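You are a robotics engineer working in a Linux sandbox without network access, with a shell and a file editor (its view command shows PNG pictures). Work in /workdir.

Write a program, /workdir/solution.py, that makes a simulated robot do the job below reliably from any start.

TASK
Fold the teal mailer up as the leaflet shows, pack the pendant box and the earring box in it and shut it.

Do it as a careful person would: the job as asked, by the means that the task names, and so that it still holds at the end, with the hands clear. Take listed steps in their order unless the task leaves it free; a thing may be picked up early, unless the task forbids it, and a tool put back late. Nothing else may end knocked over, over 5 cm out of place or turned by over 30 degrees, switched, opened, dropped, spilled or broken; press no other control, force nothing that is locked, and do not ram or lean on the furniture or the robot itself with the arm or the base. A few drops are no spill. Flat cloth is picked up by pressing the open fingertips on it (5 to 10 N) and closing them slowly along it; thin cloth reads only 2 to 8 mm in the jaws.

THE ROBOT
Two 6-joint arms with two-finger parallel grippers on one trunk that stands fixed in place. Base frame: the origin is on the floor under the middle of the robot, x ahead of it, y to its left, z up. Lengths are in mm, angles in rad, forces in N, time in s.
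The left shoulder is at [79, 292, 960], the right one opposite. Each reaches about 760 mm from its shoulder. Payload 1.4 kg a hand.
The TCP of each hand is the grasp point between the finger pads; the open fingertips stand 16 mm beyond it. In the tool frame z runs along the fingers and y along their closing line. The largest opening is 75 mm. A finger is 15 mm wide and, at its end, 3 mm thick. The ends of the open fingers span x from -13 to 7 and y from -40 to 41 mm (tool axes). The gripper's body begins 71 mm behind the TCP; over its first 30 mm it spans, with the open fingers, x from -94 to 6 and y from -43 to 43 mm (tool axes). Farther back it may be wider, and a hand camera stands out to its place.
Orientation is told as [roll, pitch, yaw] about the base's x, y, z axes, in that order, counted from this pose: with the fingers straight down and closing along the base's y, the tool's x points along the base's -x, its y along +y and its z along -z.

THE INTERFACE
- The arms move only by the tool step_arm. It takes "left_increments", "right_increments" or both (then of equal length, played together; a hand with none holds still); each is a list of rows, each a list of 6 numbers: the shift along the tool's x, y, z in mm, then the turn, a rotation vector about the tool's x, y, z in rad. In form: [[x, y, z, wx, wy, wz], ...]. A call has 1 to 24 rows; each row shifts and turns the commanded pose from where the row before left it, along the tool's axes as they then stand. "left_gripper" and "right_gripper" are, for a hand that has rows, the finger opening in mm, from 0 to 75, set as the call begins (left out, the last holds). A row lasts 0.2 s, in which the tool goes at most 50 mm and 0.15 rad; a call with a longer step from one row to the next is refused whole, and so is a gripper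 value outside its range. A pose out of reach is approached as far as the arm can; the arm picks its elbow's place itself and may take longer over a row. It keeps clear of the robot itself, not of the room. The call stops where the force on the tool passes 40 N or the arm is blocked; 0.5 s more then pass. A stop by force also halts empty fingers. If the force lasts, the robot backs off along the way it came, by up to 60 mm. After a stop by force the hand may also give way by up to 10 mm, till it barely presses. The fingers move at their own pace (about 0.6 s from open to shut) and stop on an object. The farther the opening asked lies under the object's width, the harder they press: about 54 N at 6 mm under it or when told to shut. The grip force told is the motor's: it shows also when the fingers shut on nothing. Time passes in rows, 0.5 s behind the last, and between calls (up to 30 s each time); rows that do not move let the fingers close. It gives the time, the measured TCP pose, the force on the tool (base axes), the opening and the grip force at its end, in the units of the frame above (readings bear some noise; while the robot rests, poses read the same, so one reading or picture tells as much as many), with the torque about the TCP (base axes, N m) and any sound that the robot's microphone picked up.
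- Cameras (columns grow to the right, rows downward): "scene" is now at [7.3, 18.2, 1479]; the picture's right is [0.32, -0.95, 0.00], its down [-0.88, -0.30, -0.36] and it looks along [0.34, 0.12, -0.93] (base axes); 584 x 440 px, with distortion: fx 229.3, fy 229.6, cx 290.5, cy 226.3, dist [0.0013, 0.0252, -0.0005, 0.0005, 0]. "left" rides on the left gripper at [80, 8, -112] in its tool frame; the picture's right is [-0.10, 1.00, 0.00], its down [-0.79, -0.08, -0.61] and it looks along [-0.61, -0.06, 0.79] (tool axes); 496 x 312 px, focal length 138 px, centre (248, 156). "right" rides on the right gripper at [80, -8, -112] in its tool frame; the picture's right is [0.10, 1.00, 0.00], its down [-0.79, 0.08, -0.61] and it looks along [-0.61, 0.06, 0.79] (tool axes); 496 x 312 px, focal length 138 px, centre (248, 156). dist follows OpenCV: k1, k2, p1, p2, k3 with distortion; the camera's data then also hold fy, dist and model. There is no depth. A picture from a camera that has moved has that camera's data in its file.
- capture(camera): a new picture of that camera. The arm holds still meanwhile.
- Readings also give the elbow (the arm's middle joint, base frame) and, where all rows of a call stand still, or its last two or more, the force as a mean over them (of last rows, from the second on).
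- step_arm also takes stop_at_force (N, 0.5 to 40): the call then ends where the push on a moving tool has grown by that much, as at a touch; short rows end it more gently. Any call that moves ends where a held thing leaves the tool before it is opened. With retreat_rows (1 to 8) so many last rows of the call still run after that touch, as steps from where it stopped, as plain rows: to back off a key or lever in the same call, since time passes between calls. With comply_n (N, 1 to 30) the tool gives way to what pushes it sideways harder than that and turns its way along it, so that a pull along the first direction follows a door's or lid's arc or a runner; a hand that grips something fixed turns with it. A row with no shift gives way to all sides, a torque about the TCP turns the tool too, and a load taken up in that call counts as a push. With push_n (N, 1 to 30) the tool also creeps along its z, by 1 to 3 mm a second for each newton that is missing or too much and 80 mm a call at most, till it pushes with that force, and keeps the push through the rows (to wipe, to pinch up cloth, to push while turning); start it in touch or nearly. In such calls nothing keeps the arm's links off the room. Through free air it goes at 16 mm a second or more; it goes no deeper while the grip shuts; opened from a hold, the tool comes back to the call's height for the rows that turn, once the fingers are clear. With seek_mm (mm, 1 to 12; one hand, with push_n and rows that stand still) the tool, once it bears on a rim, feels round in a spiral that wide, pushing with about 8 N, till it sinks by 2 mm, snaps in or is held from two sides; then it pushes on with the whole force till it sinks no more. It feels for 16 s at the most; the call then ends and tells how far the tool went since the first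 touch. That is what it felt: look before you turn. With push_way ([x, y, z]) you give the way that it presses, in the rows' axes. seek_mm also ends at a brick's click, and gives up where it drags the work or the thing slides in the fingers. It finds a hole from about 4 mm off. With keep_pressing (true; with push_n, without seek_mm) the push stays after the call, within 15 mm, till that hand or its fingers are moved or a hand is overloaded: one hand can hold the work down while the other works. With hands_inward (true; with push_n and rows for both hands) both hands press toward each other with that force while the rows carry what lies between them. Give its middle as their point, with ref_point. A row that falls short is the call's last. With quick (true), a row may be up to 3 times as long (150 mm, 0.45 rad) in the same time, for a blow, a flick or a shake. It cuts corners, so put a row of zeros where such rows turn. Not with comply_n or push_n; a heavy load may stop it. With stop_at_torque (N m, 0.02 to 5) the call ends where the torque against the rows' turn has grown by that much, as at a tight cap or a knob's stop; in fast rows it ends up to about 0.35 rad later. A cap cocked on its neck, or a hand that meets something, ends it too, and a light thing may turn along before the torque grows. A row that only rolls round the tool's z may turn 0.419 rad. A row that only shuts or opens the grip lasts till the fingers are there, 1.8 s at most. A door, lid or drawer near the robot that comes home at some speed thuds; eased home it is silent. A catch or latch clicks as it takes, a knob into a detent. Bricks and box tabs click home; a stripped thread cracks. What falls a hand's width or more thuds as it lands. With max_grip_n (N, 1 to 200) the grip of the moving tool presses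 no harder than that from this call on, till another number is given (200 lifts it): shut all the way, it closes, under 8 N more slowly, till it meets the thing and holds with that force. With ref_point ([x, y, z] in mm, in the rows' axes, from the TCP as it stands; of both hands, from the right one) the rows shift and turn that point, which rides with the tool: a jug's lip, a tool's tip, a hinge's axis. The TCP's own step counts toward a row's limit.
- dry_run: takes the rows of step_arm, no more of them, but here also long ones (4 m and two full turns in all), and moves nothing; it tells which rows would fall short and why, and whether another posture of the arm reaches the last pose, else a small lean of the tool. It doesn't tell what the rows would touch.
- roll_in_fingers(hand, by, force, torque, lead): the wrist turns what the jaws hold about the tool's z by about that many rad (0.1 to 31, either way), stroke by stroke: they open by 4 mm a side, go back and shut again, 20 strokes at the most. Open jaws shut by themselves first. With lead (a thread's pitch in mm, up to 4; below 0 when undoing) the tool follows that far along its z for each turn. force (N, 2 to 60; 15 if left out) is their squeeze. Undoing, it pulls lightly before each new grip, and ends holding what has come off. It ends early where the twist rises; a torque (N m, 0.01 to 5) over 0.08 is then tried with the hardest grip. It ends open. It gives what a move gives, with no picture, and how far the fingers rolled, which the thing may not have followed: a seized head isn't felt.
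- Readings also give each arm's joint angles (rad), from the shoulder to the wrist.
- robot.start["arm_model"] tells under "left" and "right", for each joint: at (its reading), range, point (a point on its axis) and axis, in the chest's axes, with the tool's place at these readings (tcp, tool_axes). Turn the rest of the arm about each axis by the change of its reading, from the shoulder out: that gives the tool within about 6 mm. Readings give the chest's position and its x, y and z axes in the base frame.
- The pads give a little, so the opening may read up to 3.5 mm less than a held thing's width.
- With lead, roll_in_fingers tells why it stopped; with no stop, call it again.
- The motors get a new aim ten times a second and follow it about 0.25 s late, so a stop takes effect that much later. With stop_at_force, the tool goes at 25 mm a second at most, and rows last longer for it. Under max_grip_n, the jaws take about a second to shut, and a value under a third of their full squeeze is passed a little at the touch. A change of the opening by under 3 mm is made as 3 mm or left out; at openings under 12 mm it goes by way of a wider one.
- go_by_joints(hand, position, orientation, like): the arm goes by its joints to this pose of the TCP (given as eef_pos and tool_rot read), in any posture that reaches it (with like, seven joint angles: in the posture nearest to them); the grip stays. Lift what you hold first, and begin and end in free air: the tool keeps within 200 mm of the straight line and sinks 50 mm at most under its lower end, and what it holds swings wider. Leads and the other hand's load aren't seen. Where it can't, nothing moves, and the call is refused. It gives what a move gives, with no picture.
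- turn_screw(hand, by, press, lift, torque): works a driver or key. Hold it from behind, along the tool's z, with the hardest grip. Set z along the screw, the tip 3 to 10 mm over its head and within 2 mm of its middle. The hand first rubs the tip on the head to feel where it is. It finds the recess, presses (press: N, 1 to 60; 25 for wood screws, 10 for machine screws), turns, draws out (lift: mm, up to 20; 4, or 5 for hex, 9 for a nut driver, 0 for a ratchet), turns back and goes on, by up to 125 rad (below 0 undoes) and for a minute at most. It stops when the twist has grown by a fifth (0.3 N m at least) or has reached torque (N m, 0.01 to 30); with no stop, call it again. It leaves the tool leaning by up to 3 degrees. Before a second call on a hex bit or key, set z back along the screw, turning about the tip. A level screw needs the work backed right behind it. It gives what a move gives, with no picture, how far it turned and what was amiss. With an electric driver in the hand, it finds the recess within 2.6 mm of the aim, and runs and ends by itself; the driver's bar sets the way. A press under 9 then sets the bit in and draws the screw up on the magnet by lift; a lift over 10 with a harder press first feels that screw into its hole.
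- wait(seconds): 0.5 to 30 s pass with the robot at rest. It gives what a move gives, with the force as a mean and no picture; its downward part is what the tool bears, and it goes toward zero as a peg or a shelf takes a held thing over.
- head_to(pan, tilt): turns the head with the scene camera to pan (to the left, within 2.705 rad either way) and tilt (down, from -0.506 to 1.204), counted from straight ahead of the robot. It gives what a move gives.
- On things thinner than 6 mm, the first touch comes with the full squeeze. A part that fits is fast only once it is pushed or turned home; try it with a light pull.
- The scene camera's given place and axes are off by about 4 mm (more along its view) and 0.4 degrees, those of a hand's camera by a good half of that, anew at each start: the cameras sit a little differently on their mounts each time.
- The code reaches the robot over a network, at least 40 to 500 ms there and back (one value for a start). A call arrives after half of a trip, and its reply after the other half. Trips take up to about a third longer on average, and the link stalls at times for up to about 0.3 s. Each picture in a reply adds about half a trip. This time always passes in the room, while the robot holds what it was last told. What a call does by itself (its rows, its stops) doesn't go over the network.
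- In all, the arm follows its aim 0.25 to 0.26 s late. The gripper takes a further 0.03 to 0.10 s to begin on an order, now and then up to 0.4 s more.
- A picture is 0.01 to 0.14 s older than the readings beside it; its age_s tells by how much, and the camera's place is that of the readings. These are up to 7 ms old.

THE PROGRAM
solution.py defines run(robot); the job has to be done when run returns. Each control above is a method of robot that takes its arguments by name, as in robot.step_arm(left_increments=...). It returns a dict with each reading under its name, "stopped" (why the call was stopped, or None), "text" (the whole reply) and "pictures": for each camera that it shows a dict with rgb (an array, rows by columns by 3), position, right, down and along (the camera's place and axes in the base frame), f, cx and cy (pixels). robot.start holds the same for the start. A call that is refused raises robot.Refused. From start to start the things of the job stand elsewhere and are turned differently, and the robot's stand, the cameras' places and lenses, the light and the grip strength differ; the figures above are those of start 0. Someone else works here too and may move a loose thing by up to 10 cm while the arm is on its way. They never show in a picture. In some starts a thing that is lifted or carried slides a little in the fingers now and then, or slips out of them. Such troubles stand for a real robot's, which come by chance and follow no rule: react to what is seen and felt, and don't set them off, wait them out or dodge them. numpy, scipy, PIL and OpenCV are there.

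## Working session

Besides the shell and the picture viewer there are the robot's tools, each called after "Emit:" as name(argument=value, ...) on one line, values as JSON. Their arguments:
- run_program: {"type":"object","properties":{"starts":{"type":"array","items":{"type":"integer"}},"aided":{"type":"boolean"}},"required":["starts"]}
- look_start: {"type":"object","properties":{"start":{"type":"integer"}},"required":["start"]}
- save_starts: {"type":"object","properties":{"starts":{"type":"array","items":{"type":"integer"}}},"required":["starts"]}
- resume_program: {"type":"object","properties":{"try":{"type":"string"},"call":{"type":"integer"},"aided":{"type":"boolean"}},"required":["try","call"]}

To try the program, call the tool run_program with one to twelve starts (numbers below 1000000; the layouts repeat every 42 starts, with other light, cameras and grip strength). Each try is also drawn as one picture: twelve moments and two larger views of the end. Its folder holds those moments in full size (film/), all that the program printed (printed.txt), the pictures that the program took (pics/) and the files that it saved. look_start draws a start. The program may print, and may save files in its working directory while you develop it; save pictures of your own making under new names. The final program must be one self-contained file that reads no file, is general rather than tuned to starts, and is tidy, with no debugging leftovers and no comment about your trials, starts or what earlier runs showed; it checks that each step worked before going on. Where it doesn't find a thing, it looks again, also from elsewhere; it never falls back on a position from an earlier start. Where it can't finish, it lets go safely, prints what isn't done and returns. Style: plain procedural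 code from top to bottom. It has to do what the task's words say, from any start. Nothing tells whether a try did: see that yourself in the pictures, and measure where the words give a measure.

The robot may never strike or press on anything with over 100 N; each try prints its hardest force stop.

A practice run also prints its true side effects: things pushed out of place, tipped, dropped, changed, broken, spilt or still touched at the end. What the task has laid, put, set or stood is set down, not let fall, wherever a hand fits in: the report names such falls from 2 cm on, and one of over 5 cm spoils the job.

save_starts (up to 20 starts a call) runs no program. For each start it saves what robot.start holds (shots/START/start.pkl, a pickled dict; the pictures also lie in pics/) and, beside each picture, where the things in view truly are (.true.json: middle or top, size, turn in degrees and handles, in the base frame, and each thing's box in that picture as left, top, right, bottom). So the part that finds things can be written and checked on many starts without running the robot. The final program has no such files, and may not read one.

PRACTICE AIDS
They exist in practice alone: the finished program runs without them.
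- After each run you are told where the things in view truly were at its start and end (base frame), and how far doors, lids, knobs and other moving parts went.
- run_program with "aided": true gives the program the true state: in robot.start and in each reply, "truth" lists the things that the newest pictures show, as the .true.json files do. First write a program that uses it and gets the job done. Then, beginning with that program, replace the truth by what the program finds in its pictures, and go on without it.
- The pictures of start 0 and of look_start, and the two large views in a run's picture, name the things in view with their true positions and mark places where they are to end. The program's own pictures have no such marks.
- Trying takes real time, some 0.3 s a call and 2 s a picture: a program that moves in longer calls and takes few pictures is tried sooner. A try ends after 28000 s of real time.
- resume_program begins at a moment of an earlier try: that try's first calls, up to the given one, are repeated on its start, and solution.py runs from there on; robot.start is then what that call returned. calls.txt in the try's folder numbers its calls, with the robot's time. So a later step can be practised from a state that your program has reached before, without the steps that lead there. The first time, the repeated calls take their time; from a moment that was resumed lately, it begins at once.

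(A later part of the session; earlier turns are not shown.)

View /workdir/tmp/a.png

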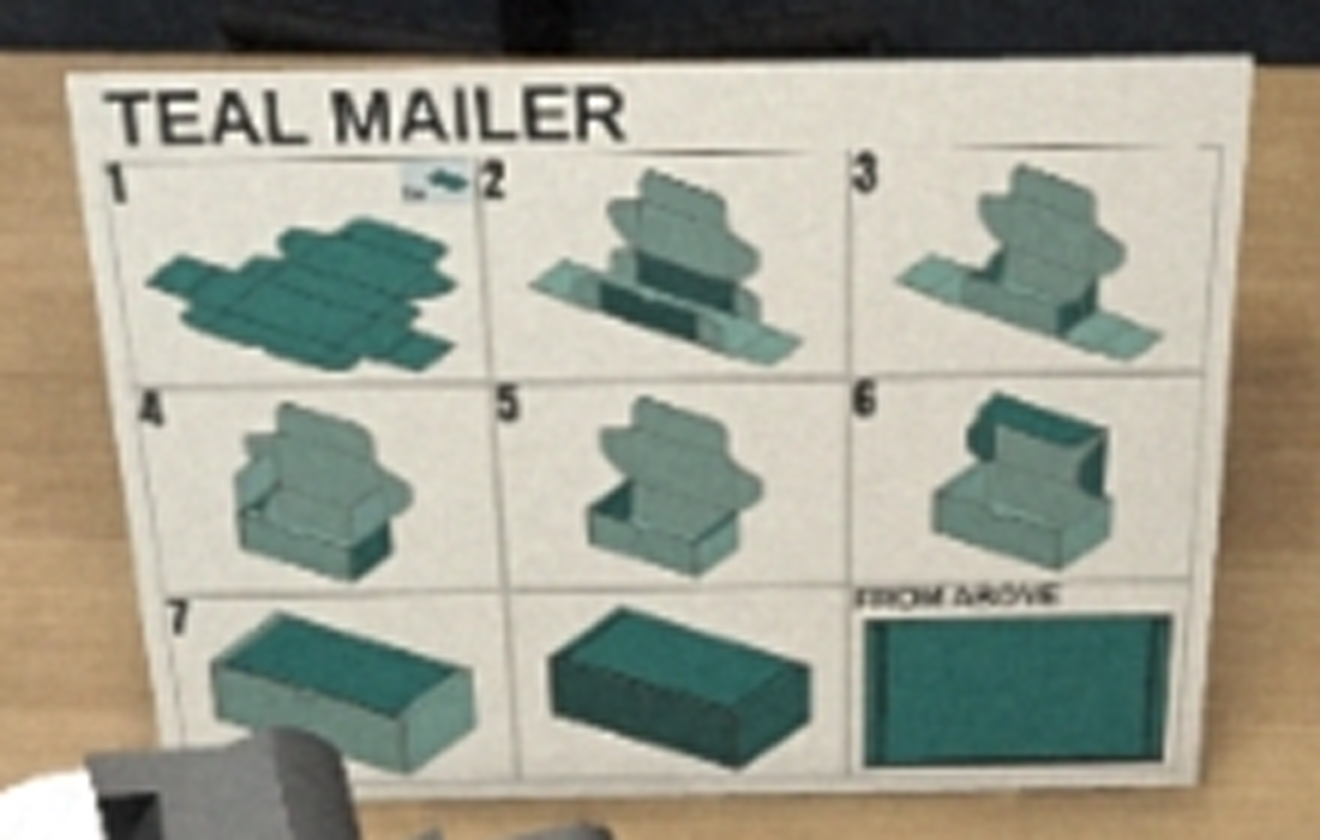

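View /workdir/tmp/m2.png

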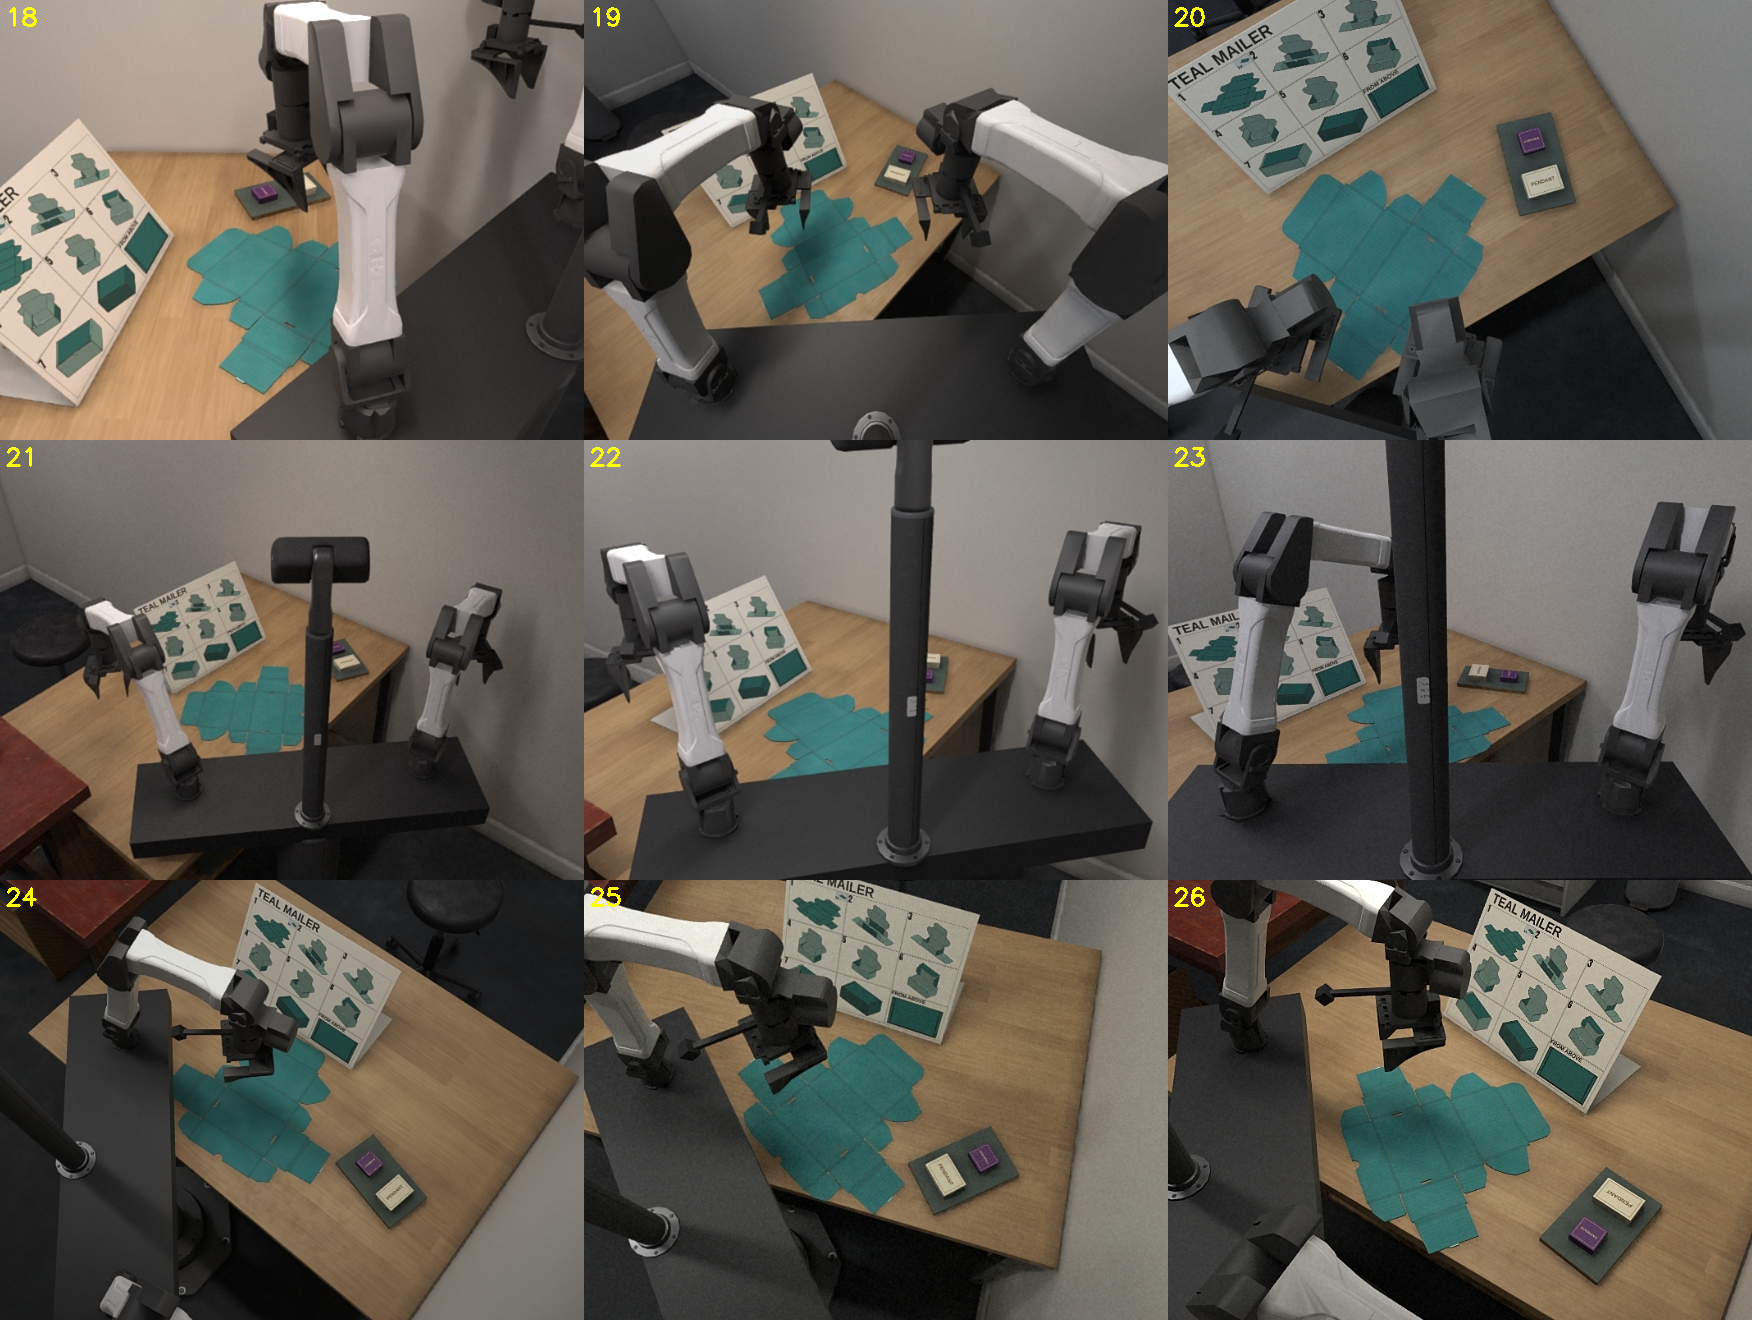

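```bash
cd /workdir; python3 - <<'E'
import json,pickle,glob
import numpy as np
from collections import defaultdict
acc=defaultdict(lambda: defaultdict(list))
for s in list(range(42)):
    T={}
    for c in ['scene','left','right']:
        for t in json.load(open(f'shots/{s}/pics/000_{c}.true.json'))['things']: T[t['name']]=t
    m=T['teal mailer']; c=np.array(m['centre']); 
    if 'teal mailer tuck flap' in T:
        v=np.array(T['teal mailer tuck flap']['centre'])-c; a=np.arctan2(v[1],v[0])-np.pi/2
    else: continue
    R=np.array([[np.cos(a),-np.sin(a),0],[np.sin(a),np.cos(a),0],[0,0,1]])
    for n,t in T.items():
        if 'mailer' not in n: continue
        for k in ('centre','pivot','top'):
            if k in t: acc[n][k].append((np.array(t[k])-c)@R)
        if 'handles' in t: acc[n]['h'].append((np.array(t['handles'][0])-c)@R)
        if 'axis' in t: acc[n]['axis'].append((np.array(t['axis']))@R)
        if 'shut_open' in t: acc[n]['so'].append(t['shut_open'])
        if 'now' in t: acc[n]['now'].append(t['now'])
for n in sorted(acc):
    print(n,{k:(np.mean(v,0).round(1).tolist(),float(np.std(v,0).max().round(1))) for k,v in acc[n].items()})
E
cat shots/2/pics/000_scene.true.json | python3 -m json.tool | grep -A25 orde | tr -d '\n '
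```

```text
mailer leaflet {'centre': ([-2.1, 401.6, 132.0], 33.4)}
teal mailer {'centre': ([0.0, 0.0, 0.0], 0.0)}
teal mailer back wall {'centre': ([0.0, 83.2, 0.0], 0.4), 'pivot': ([0.1, 51.4, 0.0], 0.3), 'axis': ([1.0, 0.0, 0.0], 0.0), 'so': ([90.0, 0.0], 0.0), 'now': (0.0, 0.0)}
teal mailer front wall {'centre': ([-0.0, -82.8, 0.0], 0.6), 'pivot': ([-0.0, -51.6, 0.0], 0.3), 'axis': ([-1.0, 0.0, 0.0], 0.0), 'so': ([90.0, 0.0], 0.0), 'now': (0.0, 0.0)}
teal mailer inside {'top': ([0.1, 3.9, 2.0], 0.4)}
teal mailer left back ear {'centre': ([-112.6, 81.4, 0.0], 0.3), 'pivot': ([-89.7, 83.6, 0.0], 0.3), 'h': ([-129.3, 77.8, 0.0], 0.4), 'axis': ([-0.0, 1.0, 0.0], 0.0), 'so': ([90.0, 0.0], 0.0), 'now': (0.0, 0.0)}
teal mailer left front ear {'centre': ([-112.8, -81.7, 0.0], 0.4), 'pivot': ([-90.2, -83.8, 0.0], 0.3), 'h': ([-129.7, -77.9, 0.0], 0.4), 'axis': ([0.0, 1.0, 0.0], 0.0), 'so': ([90.0, 0.0], 0.0), 'now': (0.0, 0.0)}
teal mailer left inner wall {'centre': ([-193.8, 0.0, 0.0], 0.5), 'pivot': ([-163.3, -0.0, 0.0], 0.4), 'h': ([-217.3, -0.0, 0.0], 0.5), 'axis': ([0.0, 1.0, 0.0], 0.0), 'so': ([90.0, 0.0], 0.0), 'now': (0.0, 0.0)}
teal mailer left lid wing {'centre': ([-104.9, 164.0, 0.0], 0.3), 'pivot': ([-81.9, 162.6, 0.0], 0.4), 'h': ([-127.9, 174.0, 0.0], 0.4), 'axis': ([0.0, 1.0, 0.0], 0.0), 'so': ([90.0, 0.0], 0.0), 'now': (0.0, 0.0)}
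teal mailer left outer wall {'centre': ([-124.8, -0.1, 0.0], 0.4), 'pivot': ([-93.3, 0.1, 0.0], 0.4), 'axis': ([-0.0, 1.0, 0.0], 0.0), 'so': ([90.0, 0.0], 0.0), 'now': (0.0, 0.0)}
teal mailer left wall top {'centre': ([-159.7, -0.2, 0.0], 0.5), 'pivot': ([-156.3, 0.0, 0.0], 0.4), 'axis': ([0.0, 1.0, 0.0], 0.0), 'so': ([90.0, 0.0], 0.0), 'now': (0.0, 0.0)}
teal mailer lid {'centre': ([0.1, 164.3, 0.0], 0.3), 'pivot': ([0.2, 114.4, 0.0], 0.4), 'axis': ([1.0, 0.0, 0.0], 0.0), 'so': ([90.0, 0.0], 0.0), 'now': (0.0, 0.0)}
teal mailer right back ear {'centre': ([112.6, 81.4, 0.0], 0.5), 'pivot': ([89.8, 83.4, 0.0], 0.4), 'h': ([129.6, 77.6, 0.0], 0.4), 'axis': ([-0.0, -1.0, 0.0], 0.0), 'so': ([90.0, 0.0], 0.0), 'now': (0.0, 0.0)}
teal mailer right front ear {'centre': ([112.5, -81.7, 0.0], 0.2), 'pivot': ([89.7, -83.8, 0.0], 0.2), 'h': ([129.1, -77.9, 0.0], 0.2), 'axis': ([-0.0, -1.0, 0.0], 0.0), 'so': ([90.0, 0.0], 0.0), 'now': (0.0, 0.0)}
teal mailer right inner wall {'centre': ([193.6, 0.6, 0.0], 0.0), 'pivot': ([163.4, 0.6, 0.0], 0.0), 'h': ([216.9, -0.3, 0.0], 0.0), 'axis': ([0.0, -1.0, 0.0], 0.0), 'so': ([90.0, 0.0], 0.0), 'now': (0.0, 0.0)}
teal mailer right lid wing {'centre': ([105.0, 164.2, 0.0], 0.3), 'pivot': ([81.9, 162.8, 0.0], 0.4), 'h': ([128.2, 174.1, 0.0], 0.3), 'axis': ([0.0, -1.0, 0.0], 0.0), 'so': ([90.0, 0.0], 0.0), 'now': (0.0, 0.0)}
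teal mailer right outer wall {'centre': ([125.2, -0.0, 0.0], 0.3), 'pivot': ([93.5, -0.1, 0.0], 0.5), 'axis': ([0.0, -1.0, 0.0], 0.0), 'so': ([90.0, 0.0], 0.0), 'now': (0.0, 0.0)}
teal mailer right wall top {'centre': ([160.0, 0.2, 0.0], 0.3), 'pivot': ([156.5, 0.2, 0.0], 0.4), 'axis': ([0.0, -1.0, 0.0], 0.0), 'so': ([90.0, 0.0], 0.0), 'now': (0.0, 0.0)}
teal mailer tuck flap {'centre': ([0.0, 242.1, 0.0], 0.3), 'pivot': ([0.2, 214.0, 0.0], 0.4), 'h': ([-0.0, 262.2, 0.0], 0.4), 'axis': ([1.0, 0.0, 0.0], 0.0), 'so': ([90.0, 0.0], 0.0), 'now': (0.0, 0.0)}
"name":"orderboard","centre":[417.0,-240.0,746.0],"size":[120.0,200.0,12.0],"yaw":-97.0,"tilt":0,"foot_top_z":[740.0,752.0],"box":[293,164,383,209]},{"name":"tealmailerleftouterwall",
```

Emit:
look_start(start=14)

```text
clock: 0.0
left_eef_pos: [269.7, 43.5, 988.7]
left_tool_rot: [-0.012, 0.0, -0.009]
left_force: [-0.6, 0.0, 0.1]
left_ft_torque: [0.01, -0.01, -0.03]
left_width: 75.0
left_grasp_force: 0.0
left_joint angles: [0.789, 0.339, 0.0, 1.393, 1.401, 1.562, 0.778]
left_elbow: [135.9, 224.0, 1209.0]
right_eef_pos: [228.6, -493.6, 979.2]
right_tool_rot: [0.0, 0.012, -0.01]
right_force: [0.1, -0.7, 1.3]
right_ft_torque: [0.02, 0.02, 0.04]
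right_width: 75.0
right_grasp_force: 0.1
right_joint angles: [-0.735, 0.068, 0.0, 1.761, 1.321, 1.578, -0.724]
right_elbow: [88.0, -325.0, 1223.0]
chest position: [0.1, -0.1, 960.1]
chest axes: [[1.0, 0.0, 0.0], [0.0, 1.0, 0.0], [0.0, 0.0, 1.0]]
pictures: runs/004_start14/pics/000_scene.png, runs/004_start14/pics/000_right.png, runs/004_start14/pics/000_left.png
```

```bash
cd /workdir; cat > util.py <<'E'
import json,pickle,cv2,numpy as np
def truth(s):
    T={}
    for c in ['scene','left','right']:
        for t in json.load(open(f'/workdir/shots/{s}/pics/000_{c}.true.json'))['things']: T[t['name']]=t
    return T
def start(s): return pickle.load(open(f'/workdir/shots/{s}/start.pkl','rb'))
def mpose(T):
    m=T['teal mailer']; c=np.array(m['centre'])
    if 'teal mailer tuck flap' in T:
        v=np.array(T['teal mailer tuck flap']['centre'])-c; a=np.arctan2(v[1],v[0])-np.pi/2
    else: a=np.radians(m['yaw'])
    return c,a
def Rz(a): return np.array([[np.cos(a),-np.sin(a),0],[np.sin(a),np.cos(a),0],[0,0,1]])
def proj(p,P):
    d=np.asarray(P,float)-p['position']
    x=d@np.asarray(p['right']);y=d@np.asarray(p['down']);z=d@np.asarray(p['along'])
    x=x/z;y=y/z
    if 'dist' in p:
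        k1,k2,p1,p2,k3=p['dist'][:5]; r=x*x+y*y; g=1+k1*r+k2*r*r+k3*r**3
        x,y=x*g+2*p1*x*y+p2*(r+2*x*x),y*g+p1*(r+2*y*y)+2*p2*x*y
    return np.stack([p['cx']+p['f']*x,p['cy']+p.get('fy',p['f'])*y],-1)
def rect(p,c,a,x0,x1,y0,y1,sc,z=742.5):
    X,Y=np.meshgrid(np.arange(x0,x1,1/sc),np.arange(y1,y0,-1/sc))
    P=np.stack([X,Y,X*0],-1)@Rz(a).T+[c[0],c[1],z]
    uv=proj(p,P).astype(np.float32)
    return cv2.remap(p['rgb'],uv[...,0],uv[...,1],cv2.INTER_CUBIC)
E
python3 - <<'E'
from util import *
ims=[];
for s in range(42):
    T=truth(s);c,a=mpose(T);d=start(s);p=d['pictures']['scene']
    if 'dist' in p and s<8: print(s,p.get('model'),p['dist'])
    ims.append(rect(p,c,a,-260,260,-160,300,2.5))
ref=ims[15]
def teal(i):
    i=i.astype(np.float32); return ((i[...,1]+i[...,2])/2-i[...,0])/(i.sum(-1)+30)*3
out=[]
for s in [2,9,13,14,15,17,19,20,24,25,26,27,28,29,31,35,36,37,38,39]:
    W=np.eye(3,dtype=np.float32)
    try:
        cc,W=cv2.findTransformECC(np.clip(teal(ref),0,.3),np.clip(teal(ims[s]),0,.3),W,cv2.MOTION_HOMOGRAPHY)
    except Exception as e: continue
    print(s,round(cc,3),W[:2,2])
    if cc>.9: out.append(cv2.warpPerspective(ims[s],W,ref.shape[1::-1],flags=cv2.WARP_INVERSE_MAP+1))
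m=np.median(out,0).astype(np.uint8)[...,::-1].copy()
for x in range(-250,260,50):
    cv2.line(m,(int((x+260)*2.5),0),(int((x+260)*2.5),12),(0,0,255),1);cv2.putText(m,str(x),(int((x+260)*2.5),25),0,.5,(0,0,255))
for y in range(-150,300,50):
    cv2.line(m,(0,int((300-y)*2.5)),(12,int((300-y)*2.5)),(0,0,255),1);cv2.putText(m,str(y),(14,int((300-y)*2.5)),0,.5,(0,0,255))
cv2.imwrite('tmp/a.png',m)
cv2.imwrite('tmp/b.png',np.vstack([np.hstack([cv2.resize(rect(start(s)['pictures']['scene'],*mpose(truth(s)),-450,650,-250,550,1,740),None,fx=.27,fy=.27,interpolation=cv2.INTER_AREA) for s in range(k*6,k*6+6)]) for k in range(7)])[...,::-1])
E
```

```text
0 radial [ 0.0013  0.0252 -0.0005  0.0005  0.    ]
1 radial [ 0.0013  0.0252 -0.0005  0.0005  0.    ]
2 radial [ 0.0013  0.0252 -0.0005  0.0005  0.    ]
3 radial [ 0.0013  0.0252 -0.0005  0.0005  0.    ]
4 radial [ 0.0013  0.0252 -0.0005  0.0005  0.    ]
5 radial [ 0.0013  0.0252 -0.0005  0.0005  0.    ]
6 radial [ 0.0013  0.0252 -0.0005  0.0005  0.    ]
7 radial [ 0.0013  0.0252 -0.0005  0.0005  0.    ]
2 0.915 [ 7.415705 21.568626]
9 0.766 [-21.367966  22.615501]
13 0.93 [-12.98966   35.594822]
14 0.934 [-12.964136 -16.205416]
15 1.0 [2.5909887e-07 1.1164240e-07]
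17 0.919 [-14.924214  13.268191]
19 0.923 [16.014946 33.09516 ]
20 0.857 [-6.376058 19.748758]
24 0.837 [11.135761 31.872225]
25 0.912 [ 2.4715247 20.548748 ]
26 0.937 [ 1.840389 -4.929645]
27 0.874 [11.114775 17.52894 ]
28 0.909 [ 3.3972208 22.260921 ]
29 0.933 [12.797467  -7.0580454]
31 0.58 [19.040756 49.157036]
35 0.83 [1.9523076 1.2660315]
36 0.903 [-13.489121   -5.9855204]
37 0.664 [ 7.71883 48.35643]
38 0.785 [27.270113 38.862843]
39 0.95 [ 1.7448801 -1.7840309]
```

View /workdir/tmp/a.png

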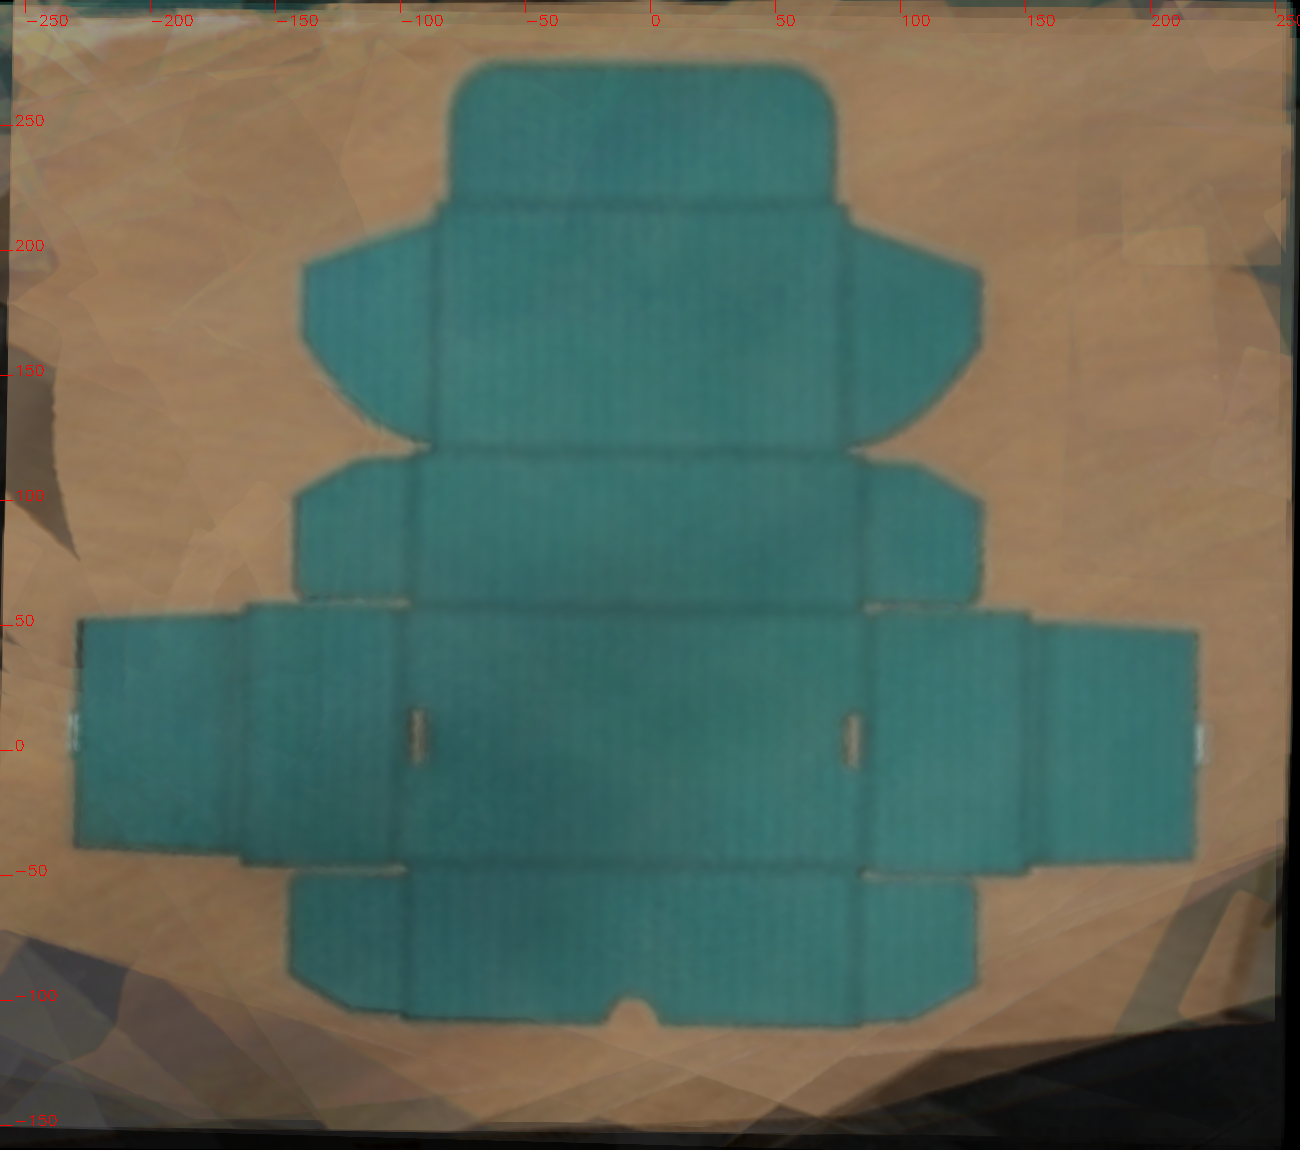

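View /workdir/tmp/b.png

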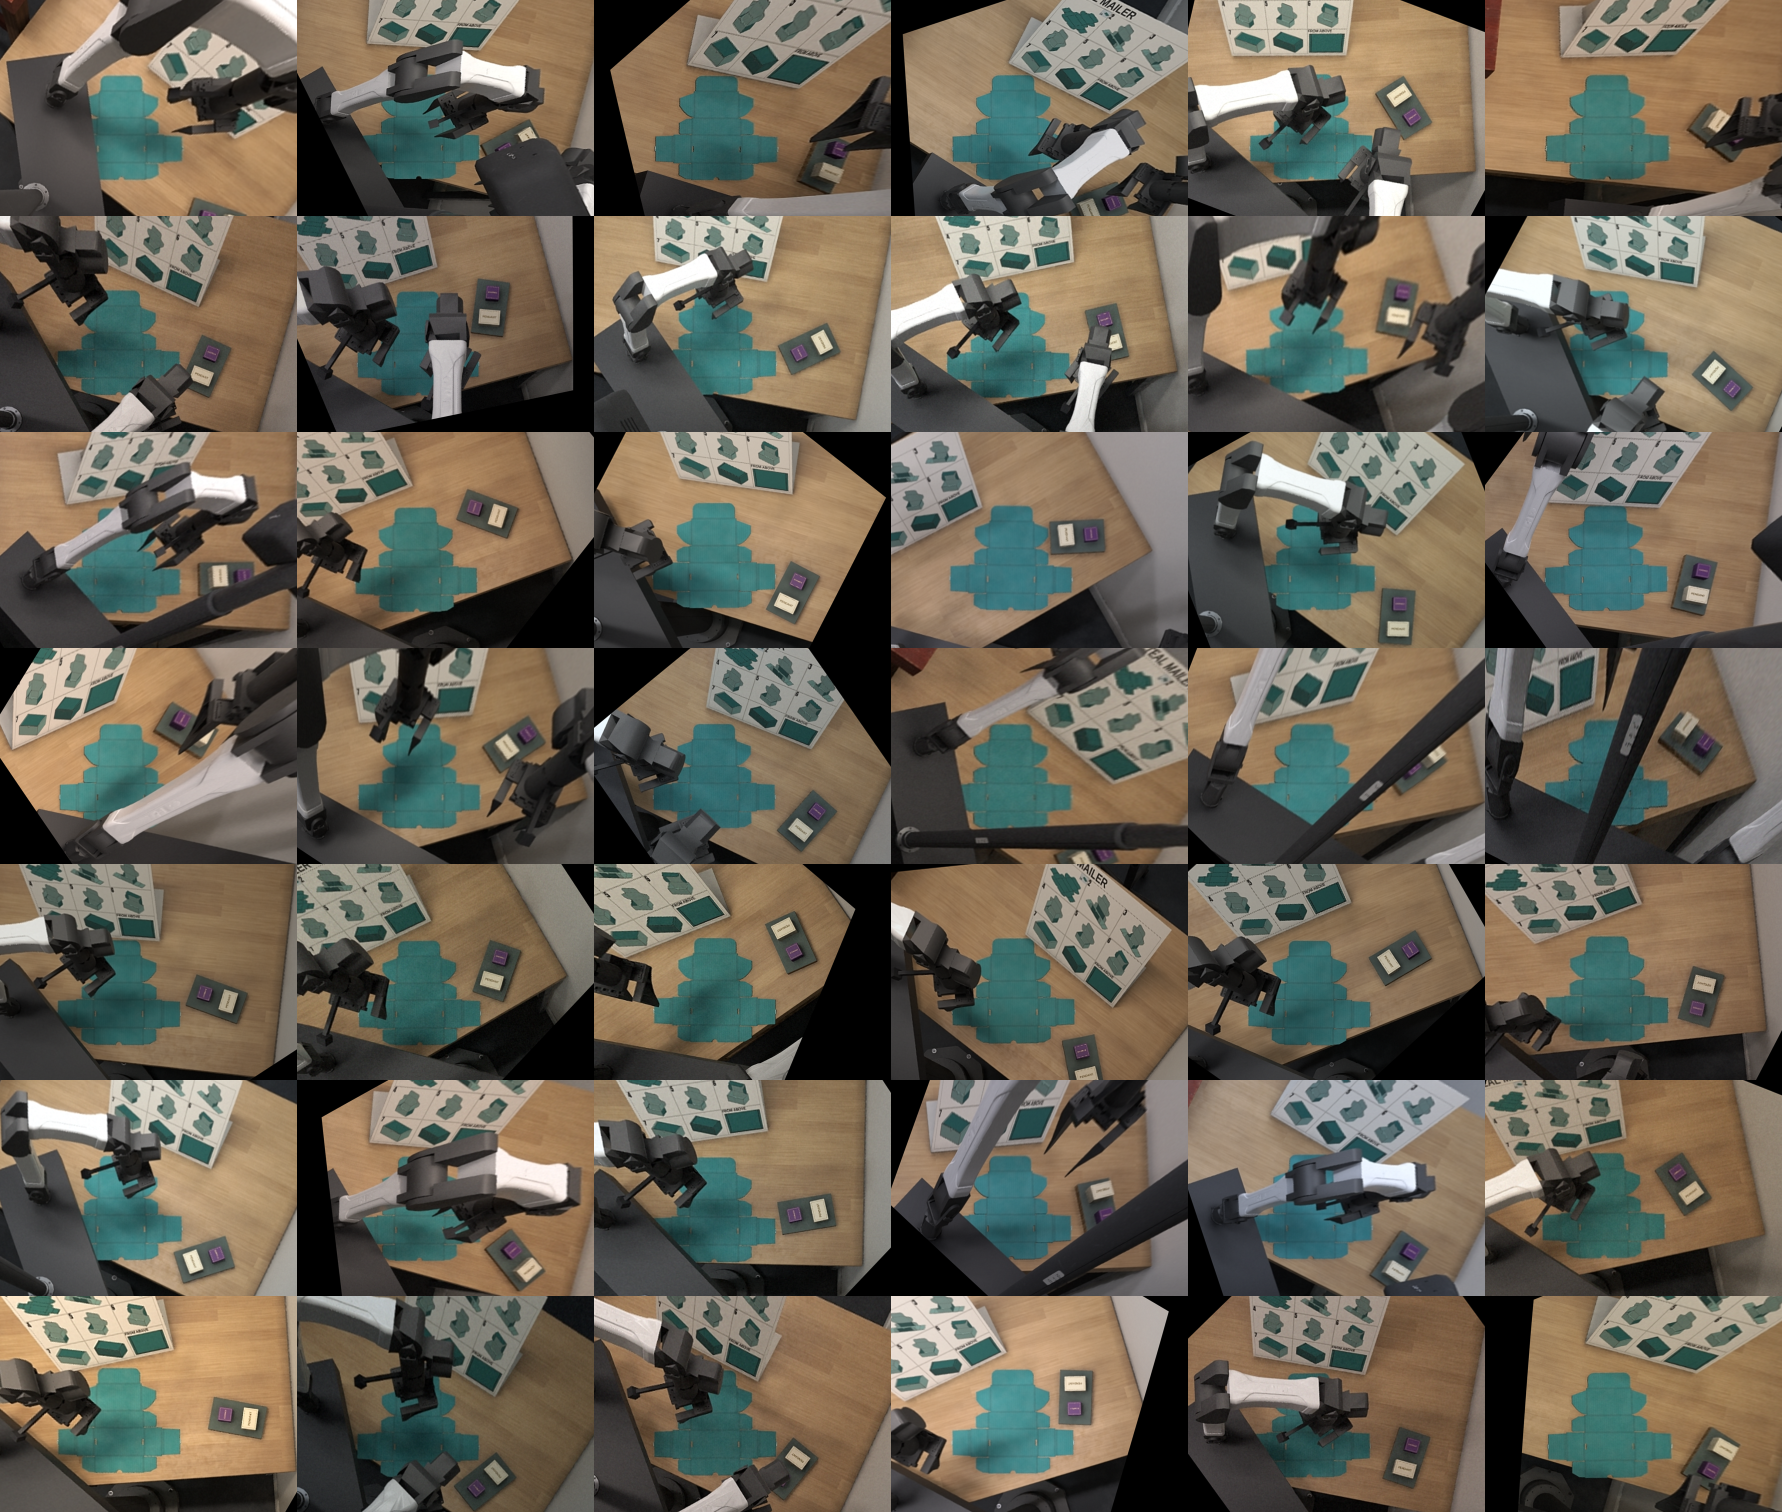

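```bash
cd /workdir; python3 -c "import mujoco" ; python3 -c "import matplotlib"; python3 -c "import numba"; which gcc g++ cc
cat > solution.py <<'E'
import numpy as np, time, os
from scipy.spatial.transform import Rotation as Rot
R0=np.diag([-1.,1,-1])
def rot(rpy): return Rot.from_euler('xyz',rpy).as_matrix()@R0
def run(robot):
    r=robot.start
    print(os.getcwd(), os.listdir('.'))
    cmd={h:[np.array(r[h+'_eef_pos']),rot(r[h+'_tool_rot'])] for h in('left','right')}
    def move(h,p,R,n=None,**k):
        p0,Ra=cmd[h]; p=np.array(p,float)
        rv=Rot.from_matrix(Ra.T@R).as_rotvec()
        n=n or int(max(np.linalg.norm(p-p0)/30,np.linalg.norm(rv)/.12))+1
        rows=[];Rc=Ra
        for i in range(n):
            rows.append(list(Rc.T@(p-p0)/n)+list(rv/n)); Rc=Rc@Rot.from_rotvec(rv/n).as_matrix()
        t=time.time()
        r=robot.step_arm(**{h+'_increments':rows},**k)
        cmd[h]=[p,R]
        print(h,p,'err',(np.array(r[h+'_eef_pos'])-p).round(1),np.degrees(Rot.from_matrix(rot(r[h+'_tool_rot'])@R.T).as_rotvec()).round(1),r[h+'_force'],r['stopped'],r['clock'],round(time.time()-t,1),list(r['pictures']))
        return r
    r=move('left',[360,150,900],rot([0,0,0]))
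    print(r['text']); print(r.keys())
    for p in ([360,150,850],[360,150,800],[400,150,800],[360,150,800],[360,110,800],[360,150,800],[360,150,802],[360,150,804],[360,150,806],[360,150,808],[360,150,810],[360,150,810],[360,150,810],[362,150,810],[364,150,810],[366,150,810],[368,150,810],[370,150,810]):
        r=move('left',p,rot([0,0,0]))
    r=move('left',[360,60,830],rot([0,0,0]))
    r=move('right',[330,-200,900],rot([0,0,1.5]))
    for c in ('scene','left','right'): r=robot.capture(camera=c)
    print(r['text'])
    r=move('right',[360,-100,830],rot([0.5,0,0])@R0.T@rot([0,0,1.5]))
    r=robot.capture(camera='right')
    r=move('left',[360,60,830],rot([0,0,0]),left_gripper=0)
    r=robot.capture(camera='right')
    r=robot.capture(camera='left')
    r=move('left',[360,60,830],rot([0,0,1.5]),left_gripper=30)
    r=robot.capture(camera='right')
    r=move('left',[360,60,830],rot([0,0,1.5]),left_gripper=0)
    r=robot.capture(camera='right')
    r=robot.capture(camera='scene')
    print(robot.dry_run(left_increments=[[0,0,0,0,0,1.5],[-500,0,0,0,0,0]])['text'])
E
```

```text
Traceback (most recent call last):
  File "<string>", line 1, in <module>
    import matplotlib
ModuleNotFoundError: No module named 'matplotlib'
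Traceback (most recent call last):
  File "<string>", line 1, in <module>
    import numba
ModuleNotFoundError: No module named 'numba'
which: no gcc in (/usr/local/sbin:/usr/local/bin:/usr/sbin:/usr/bin:/sbin:/bin)
which: no g++ in (/usr/local/sbin:/usr/local/bin:/usr/sbin:/usr/bin:/sbin:/bin)
which: no cc in (/usr/local/sbin:/usr/local/bin:/usr/sbin:/usr/bin:/sbin:/bin)
```

Emit:
run_program(starts=[2], aided=true)

```text
start 2: the program ran to its end; ended at 34 s after 35 calls; force stops 0; side effects: none; picture: runs/005_start2/film.png
truly, at the start (base frame, mm): teal mailer middle [351.0, 150.0, 741.0], turned -73.0 degrees; pendant box middle [373.0, -235.0, 762.0], turned -94.0 degrees; teal mailer inside top [355.0, 151.0, 743.0], turned -73.0 degrees; earring box middle [462.0, -246.0, 761.0], turned -94.0 degrees; teal mailer front wall middle [272.0, 126.0, 741.0], turned to 0.0 degrees (shut 90.0, open 0.0); teal mailer right front ear middle [305.0, 18.0, 741.0], turned to -0.0 degrees (shut 90.0, open 0.0); teal mailer right outer wall middle [387.0, 30.0, 741.0], turned to -0.0 degrees (shut 90.0, open 0.0); teal mailer back wall middle [431.0, 173.0, 741.0], turned to -0.0 degrees (shut 90.0, open 0.0); teal mailer right wall top middle [397.0, -4.0, 741.0], turned to -0.0 degrees (shut 90.0, open 0.0); teal mailer left front ear middle [241.0, 234.0, 741.0], turned to -0.0 degrees (shut 90.0, open 0.0); teal mailer right inner wall middle [407.0, -36.0, 741.0], turned to -0.0 degrees (shut 90.0, open 0.0); teal mailer right back ear middle [462.0, 65.0, 741.0], turned to 0.0 degrees (shut 90.0, open 0.0); order board middle [417.0, -240.0, 746.0], turned -97.0 degrees; teal mailer left outer wall middle [315.0, 269.0, 741.0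], turned to -0.0 degrees (shut 90.0, open 0.0); teal mailer left back ear middle [397.0, 281.0, 741.0], turned to 0.0 degrees (shut 90.0, open 0.0); teal mailer left wall top middle [305.0, 303.0, 741.0], turned to -0.0 degrees (shut 90.0, open 0.0)
truly, at the end (base frame, mm): teal mailer middle [351.0, 150.0, 741.0], turned -73.0 degrees; pendant box middle [373.0, -235.0, 762.0], turned -94.0 degrees; teal mailer inside top [355.0, 151.0, 743.0], turned -73.0 degrees; earring box middle [462.0, -246.0, 761.0], turned -94.0 degrees; teal mailer right outer wall middle [387.0, 30.0, 741.0], turned to -0.0 degrees (shut 90.0, open 0.0); teal mailer right front ear middle [305.0, 18.0, 741.0], turned to -0.0 degrees (shut 90.0, open 0.0); teal mailer right wall top middle [397.0, -4.0, 741.0], turned to -0.0 degrees (shut 90.0, open 0.0); teal mailer right inner wall middle [407.0, -36.0, 741.0], turned to -0.0 degrees (shut 90.0, open 0.0); teal mailer right back ear middle [462.0, 65.0, 741.0], turned to 0.0 degrees (shut 90.0, open 0.0); teal mailer front wall middle [272.0, 126.0, 741.0], turned to 0.0 degrees (shut 90.0, open 0.0); teal mailer back wall middle [431.0, 173.0, 741.0], turned to -0.0 degrees (shut 90.0, open 0.0); order board middle [417.0, -240.0, 746.0], turned -97.0 degrees; teal mailer right lid wing middle [539.0, 96.0, 741.0], turned to 0.0 degrees (shut 90.0, open 0.0); teal mailer lid middle [509.0, 197.0, 741.0], turned to -0.0 degrees (shut 90.0, open 0.0); teal mailer left front ear middle [241.0, 234.0, 741.0], turned to -0.0 degrees (shut 90.0, open 0.0); teal mailer left outer wall middle [315.0, 269.0, 741.0], turned to -0.0 degrees (shut 90.0, open 0.0)
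truly, parts that move: teal mailer front wall turns from 90 (shut) to 0 (open) degrees: 0 at the start, 0 to 0 on the way, 0 at the end; teal mailer right front ear turns from 90 (shut) to 0 (open) degrees: -0 at the start, -0 to -0 on the way, -0 at the end; teal mailer right outer wall turns from 90 (shut) to 0 (open) degrees: -0 at the start, -0 to -0 on the way, -0 at the end; teal mailer back wall turns from 90 (shut) to 0 (open) degrees: -0 at the start, -0 to -0 on the way, -0 at the end; teal mailer right wall top turns from 90 (shut) to 0 (open) degrees: -0 at the start, -0 to -0 on the way, -0 at the end; teal mailer left front ear turns from 90 (shut) to 0 (open) degrees: -0 at the start, -0 to -0 on the way, -0 at the end; teal mailer right inner wall turns from 90 (shut) to 0 (open) degrees: -0 at the start, -0 to -0 on the way, -0 at the end; teal mailer right back ear turns from 90 (shut) to 0 (open) degrees: 0 at the start, 0 to 0 on the way, 0 at the end
the tool's z of", 'chest position', 'chest axes', 'truth', 'pictures'])
left [360. 150. 850.] err [-4.8  1.2  2.1] [0.2 0.9 0.3] [-0.4, -0.6, 0.6] None 2.5 0.5 []
left [360. 150. 800.] err [-3.6  0.   3.4] [0.1 0.8 0.2] [-0.2, 0.3, 0.8] None 3.6 0.5 []
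left [400. 150. 800.] err [ 4.  -4.3  2.4] [-0.7 -1.1  0.6] [-3.1, 1.0, 0.5] None 4.7 0.5 []
left [360. 150. 800.] err [-2.7  1.3  0.9] [ 0.2  1.1 -0.6] [2.9, -0.2, 0.6] None 5.8 0.5 []
left [360. 110. 800.] err [ 1.2 -0.3  1.4] [-0.5 -0.5 -0.9] [-3.0, 0.5, 0.5] None 6.8 0.7 []
left [360. 150. 800.] err [-2.8 -0.2 -0.5] [0.1 0.8 0.9] [2.0, -0.9, -0.3] None 7.9 0.5 []
left [360. 150. 802.] err [-1.6  0.  -2. ] [-0.1  0.4  0.6] [1.6, -0.4, -1.1] None 8.8 0.4 []
left [360. 150. 804.] err [-1.1 -0.6 -2.3] [-0.2  0.1  0.5] [0.3, -0.6, -1.6] None 9.7 0.4 []
left [360. 150. 806.] err [-1.4 -1.  -2.7] [-0.2  0.1  0.4] [0.2, 0.3, -0.8] None 10.5 0.4 []
left [360. 150. 808.] err [-1.4 -1.1 -2.9] [-0.1  0.2  0.4] [0.0, 0.0, -1.1] None 11.4 0.4 []
left [360. 150. 810.] err [-1.4 -0.7 -2.8] [-0.1  0.2  0.5] [1.0, 0.3, -1.8] None 12.3 0.7 []
left [360. 150. 810.] err [-1.3 -0.5 -2.1] [-0.2  0.1  0.5] [1.3, -0.7, -1.0] None 13.4 0.5 []
left [360. 150. 810.] err [-1.2 -0.6 -2. ] [-0.2  0.1  0.5] [0.7, 0.7, -1.0] None 14.3 0.5 []
left [362. 150. 810.] err [ 0.6 -1.4 -0.3] [-0.3 -0.3  0.6] [-2.1, 0.4, -0.6] None 15.2 0.5 []
left [364. 150. 810.] err [ 0.3 -1.2  0.3] [-0.4 -0.3  0.5] [-3.1, 0.6, 0.4] None 16.1 0.5 []
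left [366. 150. 810.] err [-0.1 -1.  -0.1] [-0.3 -0.3  0.5] [-2.2, 0.7, -0.2] None 17.0 0.5 []
left [368. 150. 810.] err [ 0.6 -1.8  0.6] [-0.4 -0.4  0.5] [-2.0, 1.6, 0.4] None 17.9 0.7 []
left [370. 150. 810.] err [ 0.8 -2.4  0.1] [-0.4 -0.4  0.5] [-2.2, 2.0, 0.1] None 18.8 0.5 []
left [360.  60. 830.] err [ 1.  -0.8  1.9] [-0.7 -0.7 -1. ] [-2.5, 1.3, -0.1] None 20.3 0.8 []
right [ 330. -200.  900.] err [-3.7  0.8 -0.3] [-0.3  1.1 -1.6] [2.3, 1.5, 0.8] None 23.6 1.7 []
taken
right [ 360. -100.  830.] err [-3.3 -5.9  3.1] [-2.   0.2  0.5] [0.8, 0.6, 1.3] None 26.1 0.9 []
left [360.  60. 830.] err [ 0.  -0.8  1.6] [-0.3 -0.1 -0.5] [-1.6, 2.2, -0.9] None 27.6 0.6 []
left [360.  60. 830.] err [-1.5  3.8 -1.8] [ 0.1  0.7 -2. ] [2.2, -0.5, -0.1] None 31.4 1.6 []
left [360.  60. 830.] err [ 0.   4.  -1.9] [-0.1  0.5 -1.7] [0.7, -0.6, -0.6] None 32.7 0.6 []
left hand would fall short: row 2 (row 2: joint 4 at its end (1 is at the shoulder); short by 377.0 mm and 0.0 rad; no clear posture reaches the last pose from here)
```

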